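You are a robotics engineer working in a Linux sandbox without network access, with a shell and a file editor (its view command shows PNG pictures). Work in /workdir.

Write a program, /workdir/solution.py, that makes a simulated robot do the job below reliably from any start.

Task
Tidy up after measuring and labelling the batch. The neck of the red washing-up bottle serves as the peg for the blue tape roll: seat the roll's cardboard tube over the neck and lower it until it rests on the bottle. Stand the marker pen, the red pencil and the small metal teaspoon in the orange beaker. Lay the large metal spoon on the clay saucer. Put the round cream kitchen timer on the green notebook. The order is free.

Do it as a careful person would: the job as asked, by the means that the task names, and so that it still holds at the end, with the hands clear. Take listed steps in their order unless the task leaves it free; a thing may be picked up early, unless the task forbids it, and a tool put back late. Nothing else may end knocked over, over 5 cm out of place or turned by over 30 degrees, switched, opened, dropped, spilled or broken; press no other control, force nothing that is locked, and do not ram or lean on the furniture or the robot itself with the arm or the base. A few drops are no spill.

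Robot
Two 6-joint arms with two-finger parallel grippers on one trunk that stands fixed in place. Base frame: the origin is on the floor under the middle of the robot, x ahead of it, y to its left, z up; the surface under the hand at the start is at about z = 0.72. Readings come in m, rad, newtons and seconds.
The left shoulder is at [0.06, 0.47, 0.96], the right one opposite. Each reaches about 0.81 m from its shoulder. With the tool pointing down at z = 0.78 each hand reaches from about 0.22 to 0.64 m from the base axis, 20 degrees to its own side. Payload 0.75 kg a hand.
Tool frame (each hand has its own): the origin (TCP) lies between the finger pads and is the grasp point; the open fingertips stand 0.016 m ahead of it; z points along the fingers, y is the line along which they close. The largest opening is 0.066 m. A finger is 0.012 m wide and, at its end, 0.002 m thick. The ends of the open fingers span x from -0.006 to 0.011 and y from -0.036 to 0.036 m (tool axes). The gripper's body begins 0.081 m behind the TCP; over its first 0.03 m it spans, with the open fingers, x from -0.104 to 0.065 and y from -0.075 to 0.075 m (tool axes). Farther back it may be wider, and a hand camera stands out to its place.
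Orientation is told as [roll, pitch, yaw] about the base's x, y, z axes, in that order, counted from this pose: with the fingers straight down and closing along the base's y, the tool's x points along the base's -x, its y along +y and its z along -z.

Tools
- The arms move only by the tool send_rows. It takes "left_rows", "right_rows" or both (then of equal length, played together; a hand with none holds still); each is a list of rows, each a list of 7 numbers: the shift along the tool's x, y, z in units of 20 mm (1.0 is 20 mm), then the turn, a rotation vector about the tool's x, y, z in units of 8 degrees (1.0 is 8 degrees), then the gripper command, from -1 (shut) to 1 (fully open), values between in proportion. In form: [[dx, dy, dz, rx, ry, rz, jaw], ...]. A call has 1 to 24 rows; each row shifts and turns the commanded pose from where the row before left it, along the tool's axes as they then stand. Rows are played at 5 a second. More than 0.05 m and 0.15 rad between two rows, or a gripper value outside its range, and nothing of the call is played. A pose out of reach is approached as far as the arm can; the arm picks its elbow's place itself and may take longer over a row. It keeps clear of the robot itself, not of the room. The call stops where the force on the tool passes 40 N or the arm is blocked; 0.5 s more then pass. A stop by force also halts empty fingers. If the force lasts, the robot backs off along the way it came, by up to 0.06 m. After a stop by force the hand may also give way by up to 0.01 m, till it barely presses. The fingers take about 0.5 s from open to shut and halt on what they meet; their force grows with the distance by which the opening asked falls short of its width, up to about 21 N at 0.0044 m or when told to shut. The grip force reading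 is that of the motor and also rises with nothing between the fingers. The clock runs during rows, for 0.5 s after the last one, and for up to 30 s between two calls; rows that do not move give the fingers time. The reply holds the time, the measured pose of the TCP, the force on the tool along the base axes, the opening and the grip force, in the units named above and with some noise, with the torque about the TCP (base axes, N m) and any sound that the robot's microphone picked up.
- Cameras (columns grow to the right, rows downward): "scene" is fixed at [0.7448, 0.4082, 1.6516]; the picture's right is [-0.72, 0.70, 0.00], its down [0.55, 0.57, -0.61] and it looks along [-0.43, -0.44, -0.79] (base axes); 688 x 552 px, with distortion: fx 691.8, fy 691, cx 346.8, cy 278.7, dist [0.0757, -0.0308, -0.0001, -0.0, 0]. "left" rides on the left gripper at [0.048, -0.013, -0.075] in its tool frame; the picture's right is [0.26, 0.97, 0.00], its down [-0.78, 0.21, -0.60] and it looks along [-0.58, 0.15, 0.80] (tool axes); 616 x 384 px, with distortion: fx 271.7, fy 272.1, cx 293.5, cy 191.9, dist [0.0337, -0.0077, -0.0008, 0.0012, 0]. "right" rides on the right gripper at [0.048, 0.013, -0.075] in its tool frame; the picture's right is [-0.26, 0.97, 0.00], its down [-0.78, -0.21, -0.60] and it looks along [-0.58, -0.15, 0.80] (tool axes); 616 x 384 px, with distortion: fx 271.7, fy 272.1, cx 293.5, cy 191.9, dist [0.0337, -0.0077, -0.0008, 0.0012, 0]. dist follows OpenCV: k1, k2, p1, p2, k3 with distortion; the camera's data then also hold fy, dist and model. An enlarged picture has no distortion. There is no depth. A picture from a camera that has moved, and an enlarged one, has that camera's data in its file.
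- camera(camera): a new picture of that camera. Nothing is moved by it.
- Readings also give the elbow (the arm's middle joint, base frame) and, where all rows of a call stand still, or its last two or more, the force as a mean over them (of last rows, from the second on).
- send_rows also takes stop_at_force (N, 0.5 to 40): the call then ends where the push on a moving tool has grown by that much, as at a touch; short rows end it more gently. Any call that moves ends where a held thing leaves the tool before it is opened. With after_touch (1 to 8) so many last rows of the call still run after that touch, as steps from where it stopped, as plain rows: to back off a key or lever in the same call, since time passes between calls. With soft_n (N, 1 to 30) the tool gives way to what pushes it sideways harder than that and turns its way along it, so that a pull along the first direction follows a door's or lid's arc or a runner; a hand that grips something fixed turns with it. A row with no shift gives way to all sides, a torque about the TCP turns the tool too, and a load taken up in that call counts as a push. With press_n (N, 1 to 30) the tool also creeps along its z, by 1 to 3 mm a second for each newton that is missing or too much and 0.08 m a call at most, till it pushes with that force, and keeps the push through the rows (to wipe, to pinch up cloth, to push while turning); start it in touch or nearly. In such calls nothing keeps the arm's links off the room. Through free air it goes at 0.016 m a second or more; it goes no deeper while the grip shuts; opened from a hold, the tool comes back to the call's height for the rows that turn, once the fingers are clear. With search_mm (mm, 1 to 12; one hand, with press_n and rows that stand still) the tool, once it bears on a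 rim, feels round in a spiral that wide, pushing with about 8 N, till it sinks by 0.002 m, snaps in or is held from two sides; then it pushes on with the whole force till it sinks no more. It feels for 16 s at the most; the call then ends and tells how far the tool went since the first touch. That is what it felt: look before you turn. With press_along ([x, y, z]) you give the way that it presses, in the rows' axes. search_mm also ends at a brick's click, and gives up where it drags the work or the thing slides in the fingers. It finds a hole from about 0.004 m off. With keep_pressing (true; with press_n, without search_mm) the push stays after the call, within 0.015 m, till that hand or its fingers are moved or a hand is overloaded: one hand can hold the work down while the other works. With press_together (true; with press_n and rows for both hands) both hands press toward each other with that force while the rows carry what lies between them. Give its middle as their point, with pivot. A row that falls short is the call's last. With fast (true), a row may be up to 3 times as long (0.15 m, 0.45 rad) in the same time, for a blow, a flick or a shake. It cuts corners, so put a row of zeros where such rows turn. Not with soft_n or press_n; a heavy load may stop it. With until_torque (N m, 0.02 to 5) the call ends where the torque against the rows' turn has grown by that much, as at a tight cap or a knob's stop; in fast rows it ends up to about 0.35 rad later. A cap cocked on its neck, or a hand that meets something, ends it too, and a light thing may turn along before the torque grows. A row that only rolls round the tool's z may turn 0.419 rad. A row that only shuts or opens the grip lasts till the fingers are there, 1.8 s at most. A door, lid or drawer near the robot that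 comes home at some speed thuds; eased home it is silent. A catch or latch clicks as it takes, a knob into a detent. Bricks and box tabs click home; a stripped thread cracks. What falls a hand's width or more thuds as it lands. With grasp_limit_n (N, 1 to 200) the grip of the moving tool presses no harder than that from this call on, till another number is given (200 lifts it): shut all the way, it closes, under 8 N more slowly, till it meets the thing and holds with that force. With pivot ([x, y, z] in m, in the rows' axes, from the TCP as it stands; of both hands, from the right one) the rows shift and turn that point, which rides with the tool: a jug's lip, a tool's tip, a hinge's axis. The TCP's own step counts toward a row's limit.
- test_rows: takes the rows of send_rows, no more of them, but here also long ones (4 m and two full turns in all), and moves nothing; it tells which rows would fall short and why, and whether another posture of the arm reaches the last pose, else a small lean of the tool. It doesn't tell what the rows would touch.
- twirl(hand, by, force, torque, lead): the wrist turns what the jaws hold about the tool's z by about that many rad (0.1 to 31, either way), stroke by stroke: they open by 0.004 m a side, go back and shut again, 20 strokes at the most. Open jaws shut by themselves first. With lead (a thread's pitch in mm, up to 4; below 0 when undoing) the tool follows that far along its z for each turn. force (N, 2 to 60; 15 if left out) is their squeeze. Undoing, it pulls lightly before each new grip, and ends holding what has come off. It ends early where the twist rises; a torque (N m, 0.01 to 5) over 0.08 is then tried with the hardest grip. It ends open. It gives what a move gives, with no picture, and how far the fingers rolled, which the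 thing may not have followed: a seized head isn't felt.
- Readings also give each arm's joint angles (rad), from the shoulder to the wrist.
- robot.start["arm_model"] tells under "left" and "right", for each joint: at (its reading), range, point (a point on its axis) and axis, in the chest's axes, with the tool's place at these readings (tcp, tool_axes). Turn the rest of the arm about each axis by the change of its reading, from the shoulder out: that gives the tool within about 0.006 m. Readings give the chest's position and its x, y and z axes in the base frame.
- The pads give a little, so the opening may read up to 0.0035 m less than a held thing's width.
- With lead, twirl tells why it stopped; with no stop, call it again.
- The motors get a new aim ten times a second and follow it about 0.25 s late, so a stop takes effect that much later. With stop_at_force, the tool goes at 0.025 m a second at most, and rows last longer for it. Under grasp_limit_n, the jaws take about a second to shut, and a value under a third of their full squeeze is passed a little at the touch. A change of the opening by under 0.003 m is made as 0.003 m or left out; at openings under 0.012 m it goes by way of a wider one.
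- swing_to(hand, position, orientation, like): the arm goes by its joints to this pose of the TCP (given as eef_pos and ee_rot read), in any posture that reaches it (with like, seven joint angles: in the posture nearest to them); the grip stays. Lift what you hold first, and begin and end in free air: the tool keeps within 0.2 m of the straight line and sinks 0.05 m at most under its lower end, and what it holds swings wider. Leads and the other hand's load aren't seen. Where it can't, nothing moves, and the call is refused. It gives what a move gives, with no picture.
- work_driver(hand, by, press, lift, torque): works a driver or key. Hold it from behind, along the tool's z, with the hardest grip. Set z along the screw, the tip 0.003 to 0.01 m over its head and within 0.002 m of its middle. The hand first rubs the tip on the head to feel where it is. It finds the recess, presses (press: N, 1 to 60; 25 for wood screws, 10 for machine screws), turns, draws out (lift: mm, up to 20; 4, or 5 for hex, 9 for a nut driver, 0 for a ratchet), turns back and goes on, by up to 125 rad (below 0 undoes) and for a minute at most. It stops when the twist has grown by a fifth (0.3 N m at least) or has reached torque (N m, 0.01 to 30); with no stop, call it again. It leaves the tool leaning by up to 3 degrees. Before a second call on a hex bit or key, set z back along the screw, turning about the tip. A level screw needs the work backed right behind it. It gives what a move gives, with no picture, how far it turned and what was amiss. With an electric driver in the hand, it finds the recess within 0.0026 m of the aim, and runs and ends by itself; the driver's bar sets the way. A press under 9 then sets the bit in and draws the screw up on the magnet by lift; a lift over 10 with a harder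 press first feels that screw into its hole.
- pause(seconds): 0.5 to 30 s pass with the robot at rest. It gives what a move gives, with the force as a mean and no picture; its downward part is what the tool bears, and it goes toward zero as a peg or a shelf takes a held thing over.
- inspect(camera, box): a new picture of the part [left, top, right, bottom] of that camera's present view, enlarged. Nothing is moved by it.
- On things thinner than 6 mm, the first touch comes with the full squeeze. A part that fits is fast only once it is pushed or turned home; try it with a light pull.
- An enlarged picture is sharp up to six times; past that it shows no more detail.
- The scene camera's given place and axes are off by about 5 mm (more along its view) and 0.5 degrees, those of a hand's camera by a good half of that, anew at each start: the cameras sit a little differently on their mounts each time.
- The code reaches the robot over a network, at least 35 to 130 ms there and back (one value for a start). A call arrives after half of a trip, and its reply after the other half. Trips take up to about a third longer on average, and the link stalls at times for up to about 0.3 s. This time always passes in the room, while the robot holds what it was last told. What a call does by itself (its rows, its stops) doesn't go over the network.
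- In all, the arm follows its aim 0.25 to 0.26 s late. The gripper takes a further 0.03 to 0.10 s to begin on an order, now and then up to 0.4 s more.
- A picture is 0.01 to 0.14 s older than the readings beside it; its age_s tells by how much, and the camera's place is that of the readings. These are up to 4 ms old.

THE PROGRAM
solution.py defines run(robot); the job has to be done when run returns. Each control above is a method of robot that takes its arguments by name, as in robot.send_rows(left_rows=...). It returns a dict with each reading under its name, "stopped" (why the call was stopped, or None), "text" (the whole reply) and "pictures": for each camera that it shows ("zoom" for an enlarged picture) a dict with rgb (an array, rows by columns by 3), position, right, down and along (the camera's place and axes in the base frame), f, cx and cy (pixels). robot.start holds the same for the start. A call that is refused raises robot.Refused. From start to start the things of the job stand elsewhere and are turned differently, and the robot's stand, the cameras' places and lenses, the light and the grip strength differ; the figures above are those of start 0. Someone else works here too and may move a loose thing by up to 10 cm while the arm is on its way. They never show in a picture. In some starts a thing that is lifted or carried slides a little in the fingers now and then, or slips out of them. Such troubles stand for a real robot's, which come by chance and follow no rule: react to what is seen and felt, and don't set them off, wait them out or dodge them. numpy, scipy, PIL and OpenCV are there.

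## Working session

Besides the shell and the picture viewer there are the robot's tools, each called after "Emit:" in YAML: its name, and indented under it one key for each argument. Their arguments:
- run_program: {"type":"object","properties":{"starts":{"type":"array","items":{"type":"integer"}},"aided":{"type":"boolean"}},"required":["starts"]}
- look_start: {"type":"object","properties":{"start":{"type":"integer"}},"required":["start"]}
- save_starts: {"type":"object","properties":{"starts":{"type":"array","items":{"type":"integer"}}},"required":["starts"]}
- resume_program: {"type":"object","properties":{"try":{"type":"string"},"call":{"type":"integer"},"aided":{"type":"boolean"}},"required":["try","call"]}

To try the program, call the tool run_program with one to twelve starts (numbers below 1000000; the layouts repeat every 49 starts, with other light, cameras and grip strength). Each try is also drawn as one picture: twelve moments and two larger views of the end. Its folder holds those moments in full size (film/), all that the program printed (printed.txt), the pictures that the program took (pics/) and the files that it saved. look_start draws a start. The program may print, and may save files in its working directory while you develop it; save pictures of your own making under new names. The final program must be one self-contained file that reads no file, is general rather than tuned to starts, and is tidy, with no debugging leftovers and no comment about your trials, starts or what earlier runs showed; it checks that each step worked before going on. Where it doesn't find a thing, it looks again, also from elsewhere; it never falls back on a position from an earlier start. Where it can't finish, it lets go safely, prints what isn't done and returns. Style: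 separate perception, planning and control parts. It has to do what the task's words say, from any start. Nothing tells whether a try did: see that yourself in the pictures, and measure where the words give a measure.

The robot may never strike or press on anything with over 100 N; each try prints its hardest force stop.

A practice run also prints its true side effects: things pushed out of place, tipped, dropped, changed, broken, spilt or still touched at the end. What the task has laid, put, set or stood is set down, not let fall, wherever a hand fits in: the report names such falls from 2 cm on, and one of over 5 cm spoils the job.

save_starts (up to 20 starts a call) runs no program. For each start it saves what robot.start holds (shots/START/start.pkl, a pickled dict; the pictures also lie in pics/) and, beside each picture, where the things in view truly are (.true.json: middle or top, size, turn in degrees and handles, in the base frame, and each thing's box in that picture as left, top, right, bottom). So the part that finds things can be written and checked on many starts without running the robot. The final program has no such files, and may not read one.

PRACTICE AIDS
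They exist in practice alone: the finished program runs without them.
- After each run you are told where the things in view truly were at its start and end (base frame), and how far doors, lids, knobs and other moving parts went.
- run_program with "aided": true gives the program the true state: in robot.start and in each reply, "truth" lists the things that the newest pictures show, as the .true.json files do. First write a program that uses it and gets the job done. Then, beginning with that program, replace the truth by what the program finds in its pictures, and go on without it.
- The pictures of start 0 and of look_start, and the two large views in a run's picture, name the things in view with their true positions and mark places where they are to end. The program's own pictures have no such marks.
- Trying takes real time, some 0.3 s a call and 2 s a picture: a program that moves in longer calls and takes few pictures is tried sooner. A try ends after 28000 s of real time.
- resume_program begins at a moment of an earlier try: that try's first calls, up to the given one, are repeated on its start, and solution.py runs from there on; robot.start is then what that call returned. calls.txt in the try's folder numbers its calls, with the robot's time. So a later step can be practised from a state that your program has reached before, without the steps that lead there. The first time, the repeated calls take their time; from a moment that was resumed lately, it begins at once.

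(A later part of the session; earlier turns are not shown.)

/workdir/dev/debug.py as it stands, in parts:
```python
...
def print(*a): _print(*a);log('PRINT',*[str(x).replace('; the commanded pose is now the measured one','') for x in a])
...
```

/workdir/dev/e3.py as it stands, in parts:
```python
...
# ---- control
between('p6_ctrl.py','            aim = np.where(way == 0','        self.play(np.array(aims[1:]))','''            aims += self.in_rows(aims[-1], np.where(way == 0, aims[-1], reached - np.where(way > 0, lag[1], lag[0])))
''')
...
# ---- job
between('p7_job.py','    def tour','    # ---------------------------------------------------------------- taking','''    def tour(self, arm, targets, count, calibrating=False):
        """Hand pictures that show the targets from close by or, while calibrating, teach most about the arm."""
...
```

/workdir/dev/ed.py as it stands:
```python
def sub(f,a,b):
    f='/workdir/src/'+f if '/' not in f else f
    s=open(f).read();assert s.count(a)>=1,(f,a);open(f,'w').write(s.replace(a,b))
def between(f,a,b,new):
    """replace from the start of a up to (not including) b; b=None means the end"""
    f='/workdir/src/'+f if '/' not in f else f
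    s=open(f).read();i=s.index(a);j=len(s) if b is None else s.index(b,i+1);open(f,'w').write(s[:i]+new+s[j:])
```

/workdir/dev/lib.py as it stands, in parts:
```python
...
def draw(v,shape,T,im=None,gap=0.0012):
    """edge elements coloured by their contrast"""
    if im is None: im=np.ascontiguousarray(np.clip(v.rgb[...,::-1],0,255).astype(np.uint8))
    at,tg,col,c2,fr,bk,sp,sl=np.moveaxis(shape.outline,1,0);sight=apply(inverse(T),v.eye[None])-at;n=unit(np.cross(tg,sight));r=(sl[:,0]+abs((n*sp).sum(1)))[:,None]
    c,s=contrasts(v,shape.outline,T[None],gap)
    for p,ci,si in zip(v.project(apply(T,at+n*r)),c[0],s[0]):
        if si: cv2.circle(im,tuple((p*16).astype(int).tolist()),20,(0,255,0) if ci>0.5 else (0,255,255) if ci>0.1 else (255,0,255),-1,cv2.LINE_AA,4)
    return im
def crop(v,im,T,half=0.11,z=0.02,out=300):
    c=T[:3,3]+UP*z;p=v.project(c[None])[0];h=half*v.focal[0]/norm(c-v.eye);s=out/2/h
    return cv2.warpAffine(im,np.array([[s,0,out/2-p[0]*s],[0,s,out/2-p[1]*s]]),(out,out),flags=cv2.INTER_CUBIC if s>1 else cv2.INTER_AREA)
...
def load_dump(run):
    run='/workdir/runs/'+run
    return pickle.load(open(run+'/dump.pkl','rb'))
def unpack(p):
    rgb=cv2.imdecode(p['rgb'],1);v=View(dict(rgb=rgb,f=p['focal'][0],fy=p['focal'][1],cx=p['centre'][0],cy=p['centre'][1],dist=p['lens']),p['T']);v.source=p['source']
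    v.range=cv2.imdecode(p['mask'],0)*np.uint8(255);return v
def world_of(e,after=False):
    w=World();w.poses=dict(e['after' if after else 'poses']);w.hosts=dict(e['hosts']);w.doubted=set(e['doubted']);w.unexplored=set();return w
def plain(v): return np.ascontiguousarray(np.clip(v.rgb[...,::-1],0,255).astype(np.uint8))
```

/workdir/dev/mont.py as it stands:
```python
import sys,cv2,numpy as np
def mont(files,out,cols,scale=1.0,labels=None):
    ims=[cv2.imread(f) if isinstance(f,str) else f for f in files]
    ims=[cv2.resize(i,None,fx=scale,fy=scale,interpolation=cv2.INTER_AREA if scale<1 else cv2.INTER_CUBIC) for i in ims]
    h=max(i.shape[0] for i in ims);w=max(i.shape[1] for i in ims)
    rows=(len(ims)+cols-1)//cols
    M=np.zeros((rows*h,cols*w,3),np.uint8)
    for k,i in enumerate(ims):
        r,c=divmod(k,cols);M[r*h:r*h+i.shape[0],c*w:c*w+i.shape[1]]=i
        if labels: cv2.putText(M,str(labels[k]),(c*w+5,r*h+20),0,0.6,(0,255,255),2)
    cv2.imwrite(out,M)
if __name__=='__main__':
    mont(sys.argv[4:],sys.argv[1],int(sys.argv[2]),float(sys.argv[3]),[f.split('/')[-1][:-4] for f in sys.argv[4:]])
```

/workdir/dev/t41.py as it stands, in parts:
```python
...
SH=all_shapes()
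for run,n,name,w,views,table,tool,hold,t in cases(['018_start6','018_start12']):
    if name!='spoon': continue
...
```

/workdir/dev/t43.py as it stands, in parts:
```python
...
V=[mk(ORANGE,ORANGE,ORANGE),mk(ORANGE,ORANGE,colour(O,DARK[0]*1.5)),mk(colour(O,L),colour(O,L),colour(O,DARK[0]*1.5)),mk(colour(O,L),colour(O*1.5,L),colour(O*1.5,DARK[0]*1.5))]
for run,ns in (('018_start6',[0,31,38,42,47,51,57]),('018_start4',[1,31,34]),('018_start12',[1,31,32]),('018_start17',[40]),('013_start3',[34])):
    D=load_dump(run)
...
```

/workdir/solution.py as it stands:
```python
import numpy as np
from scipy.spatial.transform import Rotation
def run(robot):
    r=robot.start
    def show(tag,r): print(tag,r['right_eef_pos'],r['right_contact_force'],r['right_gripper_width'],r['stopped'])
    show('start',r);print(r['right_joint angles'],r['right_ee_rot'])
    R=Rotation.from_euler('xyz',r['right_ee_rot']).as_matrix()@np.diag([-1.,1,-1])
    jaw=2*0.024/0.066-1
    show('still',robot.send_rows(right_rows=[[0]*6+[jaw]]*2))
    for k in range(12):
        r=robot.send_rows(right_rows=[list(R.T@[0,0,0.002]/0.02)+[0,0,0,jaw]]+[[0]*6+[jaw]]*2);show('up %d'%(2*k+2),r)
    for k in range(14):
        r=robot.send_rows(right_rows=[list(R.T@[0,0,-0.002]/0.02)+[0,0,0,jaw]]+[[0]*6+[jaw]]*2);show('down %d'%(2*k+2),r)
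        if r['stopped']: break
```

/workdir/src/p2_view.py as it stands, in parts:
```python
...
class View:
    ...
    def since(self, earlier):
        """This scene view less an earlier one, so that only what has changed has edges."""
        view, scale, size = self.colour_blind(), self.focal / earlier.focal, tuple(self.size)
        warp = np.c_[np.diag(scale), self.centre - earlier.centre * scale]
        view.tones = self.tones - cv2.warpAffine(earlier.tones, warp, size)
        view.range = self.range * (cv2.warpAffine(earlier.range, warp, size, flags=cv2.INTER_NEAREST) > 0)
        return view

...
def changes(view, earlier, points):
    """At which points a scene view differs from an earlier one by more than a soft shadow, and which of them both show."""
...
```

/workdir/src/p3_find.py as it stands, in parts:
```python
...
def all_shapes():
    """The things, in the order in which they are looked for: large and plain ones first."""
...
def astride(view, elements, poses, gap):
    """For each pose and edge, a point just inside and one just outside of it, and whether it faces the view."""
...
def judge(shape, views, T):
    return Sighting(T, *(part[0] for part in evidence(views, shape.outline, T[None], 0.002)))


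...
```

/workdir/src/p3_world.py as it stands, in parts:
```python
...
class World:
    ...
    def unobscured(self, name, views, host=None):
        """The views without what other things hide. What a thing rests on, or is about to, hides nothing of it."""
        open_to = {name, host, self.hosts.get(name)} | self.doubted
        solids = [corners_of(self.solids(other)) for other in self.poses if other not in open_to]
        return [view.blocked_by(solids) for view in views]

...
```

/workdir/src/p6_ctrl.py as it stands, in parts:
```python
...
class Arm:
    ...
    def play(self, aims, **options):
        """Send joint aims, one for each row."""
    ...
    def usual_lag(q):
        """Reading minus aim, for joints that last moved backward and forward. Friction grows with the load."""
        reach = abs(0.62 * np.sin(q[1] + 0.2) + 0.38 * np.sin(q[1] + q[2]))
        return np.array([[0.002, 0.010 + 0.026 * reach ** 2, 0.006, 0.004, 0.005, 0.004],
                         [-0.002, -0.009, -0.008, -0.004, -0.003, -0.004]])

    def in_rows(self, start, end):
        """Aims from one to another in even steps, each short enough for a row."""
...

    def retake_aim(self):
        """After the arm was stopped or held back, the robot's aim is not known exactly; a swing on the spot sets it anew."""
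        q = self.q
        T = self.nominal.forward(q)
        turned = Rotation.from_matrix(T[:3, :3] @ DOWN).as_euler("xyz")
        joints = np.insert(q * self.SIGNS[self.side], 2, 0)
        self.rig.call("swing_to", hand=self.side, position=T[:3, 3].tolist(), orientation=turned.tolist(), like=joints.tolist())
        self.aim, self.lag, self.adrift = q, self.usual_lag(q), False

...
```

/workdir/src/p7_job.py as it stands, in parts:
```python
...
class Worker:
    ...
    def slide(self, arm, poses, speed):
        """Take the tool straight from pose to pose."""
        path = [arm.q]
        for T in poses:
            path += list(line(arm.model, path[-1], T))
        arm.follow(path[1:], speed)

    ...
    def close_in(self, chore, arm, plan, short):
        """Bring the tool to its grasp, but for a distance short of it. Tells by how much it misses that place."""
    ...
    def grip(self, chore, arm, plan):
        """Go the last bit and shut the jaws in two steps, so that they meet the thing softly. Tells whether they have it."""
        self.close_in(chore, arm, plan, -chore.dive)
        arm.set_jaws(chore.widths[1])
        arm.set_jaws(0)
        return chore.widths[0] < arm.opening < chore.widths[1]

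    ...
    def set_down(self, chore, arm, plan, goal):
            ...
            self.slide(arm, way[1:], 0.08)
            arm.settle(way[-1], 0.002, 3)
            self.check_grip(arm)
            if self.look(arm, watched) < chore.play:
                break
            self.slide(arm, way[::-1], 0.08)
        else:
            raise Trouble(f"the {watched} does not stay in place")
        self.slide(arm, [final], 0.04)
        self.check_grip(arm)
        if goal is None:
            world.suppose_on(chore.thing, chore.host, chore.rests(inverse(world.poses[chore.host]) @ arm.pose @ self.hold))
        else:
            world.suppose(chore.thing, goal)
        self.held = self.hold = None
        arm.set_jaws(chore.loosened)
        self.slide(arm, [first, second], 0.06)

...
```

Emit:
resume_program:
  try: "020_start9"
  call: 332
  aided: true

```text
start 9: the program ran to its end; ended at 516 s after 27 calls; force stops 0; side effects: none; picture: runs/021_start9/film.png
truly, at the start (base frame, m): kitchen timer middle [0.518, -0.261, 0.737], turned 57.0 degrees; notebook middle [0.329, -0.341, 0.726], turned 84.0 degrees; spoon middle [0.261, 0.268, 0.729], turned -92.0 degrees; plant saucer middle [0.468, 0.358, 0.734], turned -101.0 degrees; marker pen middle [0.366, 0.063, 0.729], turned 2.0 degrees; orange beaker middle [0.644, 0.067, 0.778], turned 40.0 degrees; pencil middle [0.366, -0.077, 0.724], turned 28.0 degrees; teaspoon middle [0.262, -0.186, 0.727], turned -145.0 degrees; masking tape middle [0.428, 0.187, 0.732], turned 91.0 degrees; washing-up liquid middle [0.631, 0.211, 0.832], turned -74.0 degrees; dial middle [0.518, -0.261, 0.768], turned to 0.0 degrees (shut 0.0, open 355.0)
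truly, at the end (base frame, m): kitchen timer middle [0.331, -0.335, 0.75], turned 6.0 degrees; notebook middle [0.329, -0.341, 0.726], turned 84.0 degrees; spoon middle [0.437, 0.382, 0.746], turned -41.0 degrees; plant saucer middle [0.468, 0.358, 0.734], turned -101.0 degrees; marker pen middle [0.655, 0.056, 0.79], turned -76.0 degrees; orange beaker middle [0.644, 0.066, 0.778], turned 40.0 degrees; pencil middle [0.366, -0.078, 0.724], turned 28.0 degrees; teaspoon middle [0.625, 0.044, 0.791], turned 42.0 degrees; masking tape middle [0.628, 0.207, 0.858], turned 156.0 degrees; washing-up liquid middle [0.631, 0.211, 0.832], turned -74.0 degrees; dial middle [0.331, -0.335, 0.781], turned to 0.0 degrees (shut 0.0, open 355.0)
truly, parts that move: dial turns from 0 (shut) to 355 (open) degrees: 0 at the start, 0 to 0 on the way, 0 at the end
start [0.3126, -0.1169, 0.7365] [-5.6, -13.2, 23.6] 0.0143 None
[1.028, 0.586, 0.0, 1.97, -0.501, 0.36, 1.007] [-0.007, -0.314, 0.471]
still [0.3118, -0.1161, 0.7368] [-1.2, -2.2, 1.2] 0.0245 None
up 2 [0.3117, -0.1123, 0.737] [-4.0, -6.6, 9.2] 0.0248 None
up 4 [0.3116, -0.1121, 0.737] [-2.7, -7.3, 5.2] 0.0251 None
up 6 [0.3115, -0.1122, 0.737] [0.3, -4.5, 2.5] 0.0248 None
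up 8 [0.3115, -0.1122, 0.7371] [-0.1, -2.3, 0.5] 0.0248 None
up 10 [0.3109, -0.1124, 0.7371] [0.9, -2.2, -3.2] 0.0245 None
up 12 [0.3104, -0.1129, 0.7371] [4.2, 3.2, -6.0] 0.0245 None
up 14 [0.3098, -0.1135, 0.7368] [4.8, 8.2, -8.2] 0.0245 None
up 16 [0.3092, -0.1145, 0.7367] [5.9, 9.3, -10.7] 0.0245 None
up 18 [0.3085, -0.1154, 0.7368] [5.9, 7.5, -12.2] 0.0245 None
up 20 [0.3083, -0.1151, 0.7393] [6.1, 8.8, -11.3] 0.0245 None
up 22 [0.3081, -0.1152, 0.741] [6.0, 8.7, -11.9] 0.0245 None
up 24 [0.3082, -0.1153, 0.743] [5.7, 7.0, -11.4] 0.0245 None
down 2 [0.3082, -0.1154, 0.7431] [5.7, 7.7, -7.5] 0.0245 None
down 4 [0.3086, -0.1149, 0.7434] [4.7, 6.1, -5.1] 0.0245 None
down 6 [0.3088, -0.1142, 0.7436] [3.7, 4.8, -2.1] 0.0245 None
down 8 [0.309, -0.1134, 0.7437] [0.8, -0.2, 1.1] 0.0245 None
down 10 [0.3097, -0.1129, 0.7442] [0.0, -1.4, 2.4] 0.0245 None
down 12 [0.31, -0.1124, 0.7443] [-2.1, -4.7, 6.0] 0.0245 None
down 14 [0.3105, -0.1115, 0.7433] [-3.7, -5.8, 5.8] 0.0245 None
down 16 [0.3103, -0.1115, 0.7408] [-4.7, -6.8, 6.4] 0.0245 None
down 18 [0.3103, -0.1115, 0.74] [-2.8, -5.2, 6.1] 0.0245 None
down 20 [0.3103, -0.1112, 0.7379] [-2.8, -4.8, 7.4] 0.0245 None
down 22 [0.3106, -0.1112, 0.7371] [-5.1, -6.6, 10.8] 0.0248 None
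down 24 [0.3107, -0.111, 0.737] [-7.0, -8.3, 16.1] 0.0248 None
down 26 [0.3107, -0.1108, 0.7369] [-8.5, -9.6, 20.8] 0.0254 None
down 28 [0.3107, -0.1108, 0.7369] [-9.3, -9.4, 24.8] 0.0254 None
```

```bash
cd /workdir/dev && python - <<'E'
from ed import *
sub('p6_ctrl.py','''    def retake_aim(self):''','''    def relax(self):
        """Stop pressing on whatever the tool has met. Friction holds the arm where it is."""
        self.lag = self.usual_lag(self.q)
        self.play(np.array(self.in_rows(self.aim, self.q - self.lag.mean(0))))

    def retake_aim(self):''')
sub('p7_job.py','''        self.close_in(chore, arm, plan, -chore.dive)
''','''        self.close_in(chore, arm, plan, -chore.dive)
        arm.relax()
''')
sub('p7_job.py','''        self.slide(arm, [final], 0.04)
''','''        self.slide(arm, [final], 0.04)
        arm.relax()
''')
E
cat > t45.py <<'E'
from lib import *
SH=all_shapes();ims=[];lab=[]
for run,n,name in (('020_start9',22,'teaspoon'),('020_start9',35,'teaspoon'),('020_start10',30,'teaspoon'),('018_start12',32,'teaspoon'),('018_start12',32,'pencil'),('020_start9',26,'marker'),('019_start7',25,'teaspoon'),('019_start7',15,'spoon'),('018_start17',24,'teaspoon'),('020_start9',42,'pencil')):
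    D=load_dump(run);e=D[n];a=[k for k in range(n) if len(D[k]['views'])==1 or D[k]['kind']=='refine'][-1]
    w=world_of(e,True);w.doubted=set();v=w.unobscured(name,[unpack(e['views'][0])])[0];v0=world_of(D[a],True).unobscured(name,[unpack(D[a]['views'][0])])[0];T=e['after'][name]
    pts,shows=astride(v,SH[name].outline,T[None],0.001);d,s=changes(v,v0,pts.mean(0)[shows])
    j=judge(SH[name],[v.since(v0)],T)
    print(run,n,name,'seen %.2f differs %.2f'%(s.mean(),d[s].mean() if s.any() else -1),'since fit %.2f/%.2f'%(j.fit,j.shown))
    if len(ims)<10: ims+=[crop(v,draw(v,SH[name],T),T,0.1,0,250),crop(v0,plain(v0),T,0.1,0,250)];lab+=[run[9:]+'#%d'%n,'before']
mont(ims,'m.png',6,1,lab)
E
python t45.py
```

```text
020_start9 22 teaspoon seen 0.85 differs 0.00 since fit -0.12/0.61
020_start9 35 teaspoon seen 0.60 differs 0.00 since fit -0.08/0.52
020_start10 30 teaspoon seen 1.00 differs 0.00 since fit -0.06/0.62
018_start12 32 teaspoon seen 0.72 differs 0.00 since fit -0.17/0.59
018_start12 32 pencil seen 0.00 differs -1.00 since fit 0.81/0.31
020_start9 26 marker seen 1.00 differs 1.00 since fit 0.97/0.52
019_start7 25 teaspoon seen 1.00 differs 0.92 since fit 0.85/1.01
019_start7 15 spoon seen 1.00 differs 1.00 since fit 0.88/1.02
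018_start17 24 teaspoon seen 1.00 differs 1.00 since fit 0.96/0.95
020_start9 42 pencil seen 1.00 differs 1.00 since fit 0.86/0.73
```

View /workdir/dev/m.png

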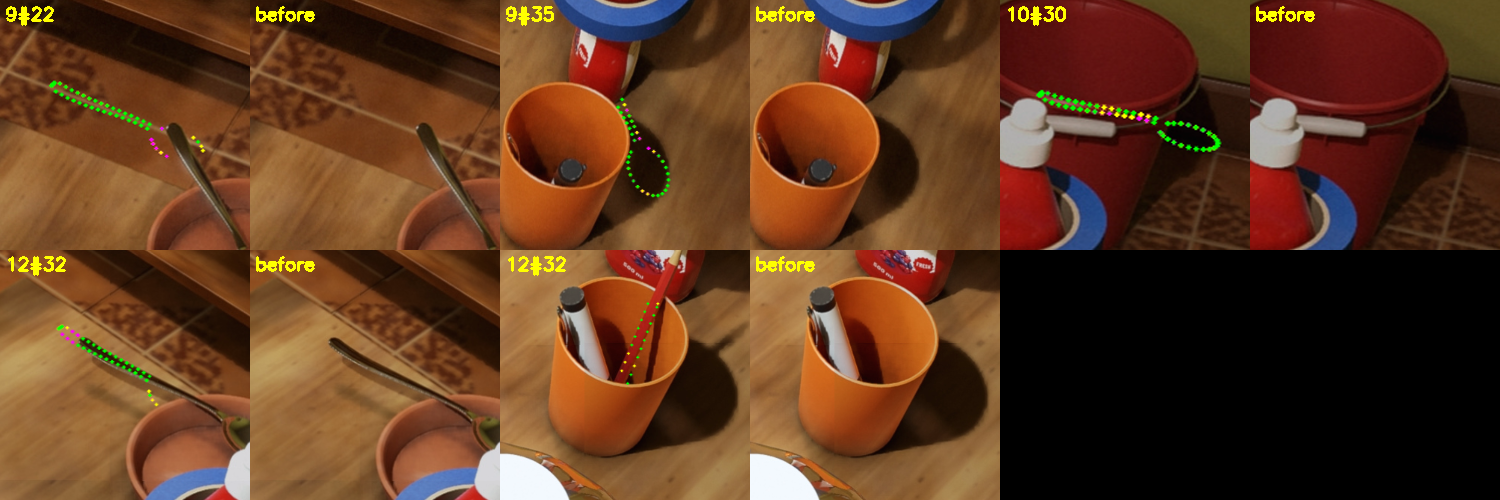

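```bash
cd /workdir && ls && wc -l src/*.py && cat build.sh && cat src/p3_world.py
```

```text
__pycache__
build.sh
dev
pics
runs
shots
solution.py
src
start0
   181 src/p0_head.py
   102 src/p1_kin.py
   341 src/p2_view.py
   339 src/p3_find.py
   179 src/p3_world.py
   132 src/p4_space.py
   329 src/p5_plan.py
   187 src/p6_ctrl.py
   300 src/p7_job.py
  2090 total
#!/bin/bash
cd /workdir; cat src/p[0-9]*.py "$@" > solution.py; python -m py_compile solution.py && wc -l solution.py


# ======================================================================================
# Perception: the state of the table
# ======================================================================================

BYSTANDERS = ("vinegar", "basin")
FAR_SIDE = prism((0.95, 0), TABLE, 0.95, 0.01, half=(0.2, 1.0))


def around(point, reach):
    """Spots on the level of a point, round it."""
    return raster(point[:2] - reach, point[:2] + reach, 0.004, point[2]).reshape(-1, 3)


class World:
    """Where each thing is thought to be. A doubted one was not seen there at the last look.
    Lists of views begin with one of the scene camera."""

    SURE, LIKELY, POSSIBLE = 0.62, 0.52, 0.42

    def __init__(self):
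        self.shapes = all_shapes()
        self.things = [name for name in self.shapes if name not in BYSTANDERS]
        self.poses, self.hosts, self.doubted = {}, {}, set()
        self.witnesses = {}     # views that show a thing where it is
        self.last_seen = {}     # the latest scene view that showed it
        self.rests = {}         # the poses, in its host's frame, that it may have come to rest in
        self.suspected = {}     # the hosts of things that seem to have missed them
        self.bad_grasps = {name: [] for name in self.things}    # holds that the hand failed to get
        self.false_alarms = dict.fromkeys(self.shapes, 0)
        self.unexplored = {name for name, shape in self.shapes.items() if shape.height > 0.1}

    def solids(self, name):
        shape, T = self.shapes[name], self.poses[name]
        return placed(shape.solids, T) if T[2, 2] > 0.995 or shape.balls is None else as_prisms(carried(T, shape.balls))

    def obstacles(self, side, without=()):
        """All that an arm must not touch: also the other arm at rest, and wherever a tall thing may stand unseen."""
        prisms = [FAR_SIDE, prism((0.04, -0.47 if side == "left" else 0.47), 1.0, 1.35, 0.09, half=(0.17, 0))]
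        for name in self.unexplored - set(self.poses):
            shape = self.shapes[name]
            low, high = np.array(shape.region)
            prisms.append(prism((low + high) / 2, TABLE, TABLE + shape.height, shape.width, half=(high - low) / 2))
        return prisms + [solid for name in self.poses if name not in without for solid in self.solids(name)]

    def unobscured(self, name, views, host=None):
        """The views without what other things hide. What a thing rests on, or is about to, hides nothing of it."""
        open_to = {name, host, self.hosts.get(name)} | self.doubted
        solids = [corners_of(self.solids(other)) for other in self.poses if other not in open_to]
        return [view.blocked_by(solids) for view in views]

    def knows(self, name):
        return name in self.poses and name not in self.doubted

    def done(self, chore):
        return self.hosts.get(chore.thing) == chore.host and self.knows(chore.thing)

    def believe(self, name, T, views):
        """Take the pose that these views show; what rests on the thing goes along."""
        for guest in [guest for guest, host in self.hosts.items() if host == name]:
            self.poses[guest] = T @ inverse(self.poses[name]) @ self.poses[guest]
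        self.poses[name], self.last_seen[name] = T, views[0]
        self.witnesses[name] = views[:1] + [view for view in views[1:] if judge(self.shapes[name], [view], T).shown > 0.1][:10]
        self.doubted.discard(name)

    def suppose(self, name, T):
        """A thing has been let go on the table, as yet unseen."""
        self.poses[name], self.witnesses[name] = T, []
        self.hosts.pop(name, None)

    def suppose_on(self, name, host, rests):
        """A thing has been let go on its host, as yet unseen."""
        self.suppose(name, self.poses[host] @ rests[0])
        self.hosts[name], self.rests[name] = host, rests

    def undisturbed(self, name, view):
        """Whether a scene view shows a thing's edges just as they were last seen."""
        points, shows = astride(view, self.shapes[name].outline, self.poses[name][None], 0.001)
        differs, seen = changes(view, self.last_seen[name], points.mean(0)[shows])
        return seen.mean() > 0.3 and differs[seen].mean() < 0.2

    def plausible(self, name, views, spots):
        """Thin things are easily mistaken: they are sought only clear of the others, and where the scene has changed.
        Where the scene camera does not see, it takes a hand's camera."""
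        shape = self.shapes[name]
        if not shape.thin:
            return spots
        others = [solid for other in self.poses if other != name and self.knows(other) for solid in self.solids(other)]
        points = spots + UP * 0.008
        keep = (distance_to(others, points) > 0.6 * shape.solids[-1][5]) & np.any([view.sees(points) for view in views], 0)
        if name in self.last_seen:
            differs, seen = changes(views[0], self.last_seen[name], points)
            keep &= differs | ~seen
        return spots[keep]

    def track(self, name, views, follow=True):
        """See whether a thing is still in its place. If it is near there instead, follow it or else doubt it."""
        shape, T, views = self.shapes[name], self.poses[name], self.unobscured(name, views)
        if self.undisturbed(name, views[0]):
            self.false_alarms[name] += name in self.doubted
        else:
            here, patience = judge(shape, views, T), 0.15 * self.false_alarms[name]
            if here.shown < 0.25:
                return
            other = self.nearby(name, views)
            here = other if displacement(shape, T, other.T) < 0.004 and other.fit > here.fit else here
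            moved = other.fit > max(here.fit + 0.12 + patience, self.LIKELY)
            if moved and follow:
                return self.believe(name, other.T, views)
            if moved or here.fit < self.POSSIBLE - patience:
                return self.doubted.add(name)
        self.doubted.discard(name)
        if len(views) > 1:
            self.poses[name] = polish(shape, self.witnesses[name] + views, T, level_moves(shape, T), 0.0015).T
            self.witnesses[name] = self.witnesses[name][:12] + views[1:]

    def nearby(self, name, views):
        """The best sighting of a thing that may have slid."""
        shape, T = self.shapes[name], self.poses[name]
        spots = self.plausible(name, views, around(apply(T, shape.hub * EX[None])[0], 0.13))
        best = strongest([polish(shape, views, T, level_moves(shape, T)), search(shape, views, views, spots)])
        return self.unturned(name, views, best)

    def unturned(self, name, views, sighting):
        """A bulky thing keeps its turn, unless the views speak against that."""
        shape, T = self.shapes[name], self.poses[name]
        slid = polish(shape, views, pose(T[:3, :3], sighting.T[:3, 3]), level_moves(shape, T)[:2])
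        return judge(shape, views, slid.T if slid.fit > sighting.fit - 0.06 and not shape.thin else sighting.T)

    def refine(self, name, views):
        """Place a thing exactly by views from several sides. If they do not bear it out, the sighting was false."""
        shape, views, host = self.shapes[name], self.unobscured(name, views), self.suspected.pop(name, None)
        best = search(shape, views, views, around(apply(self.poses[name], shape.hub * EX[None])[0], 0.025))
        if best.fit > (self.SURE if host else self.LIKELY):
            self.believe(name, self.unturned(name, views, best).T, views)
        elif host:
            self.suppose_on(name, host, self.rests[name])
        elif shape.thin:
            del self.poses[name], self.last_seen[name]
        else:
            self.doubted.add(name)

    def find(self, name, views, least=LIKELY):
        """Search the table for a thing; the first view leads, and if that will not do, all of them."""
        shape, views = self.shapes[name], self.unobscured(name, views)
        spots = self.plausible(name, views, raster(*shape.region, 0.008 if name in BYSTANDERS else 0.004).reshape(-1, 3))
        best = search(shape, views[:1], views, spots)
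        if len(views) > 1 and (best.fit < self.SURE or name in BYSTANDERS):
            best = strongest([best, search(shape, views, views, spots)])
        if best.fit > least:
            self.hosts.pop(name, None)
            self.believe(name, best.T, views)

    def confirm(self, name, views):
        """See whether a thing rests on its host. In the beaker little of it shows, so it must not lie elsewhere."""
        shape, host, open_views = self.shapes[name], self.hosts[name], self.unobscured(name, views)
        if host == "beaker":
            self.find(name, views, self.SURE)
            if name not in self.hosts:
                self.suspected[name] = host
        elif not (self.witnesses[name] and self.undisturbed(name, open_views[0])):
            best = strongest(polish(shape, open_views, T, level_moves(shape, T), 0.006) for T in self.poses[host] @ self.rests[name])
            if best.fit > self.POSSIBLE:
                self.believe(name, best.T, open_views)
            else:
                self.doubted.add(name)

    def survey(self, views, names):
        """Check these things against views of the whole table, and search for those that are missing."""
        for name in sorted(names, key=lambda name: name in self.hosts):
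            if name in self.hosts:
                self.confirm(name, views)
            elif name in self.poses:
                self.track(name, views)
            if self.knows(name):
                self.last_seen[name] = self.unobscured(name, views[:1])[0]
            else:
                self.find(name, views)
```

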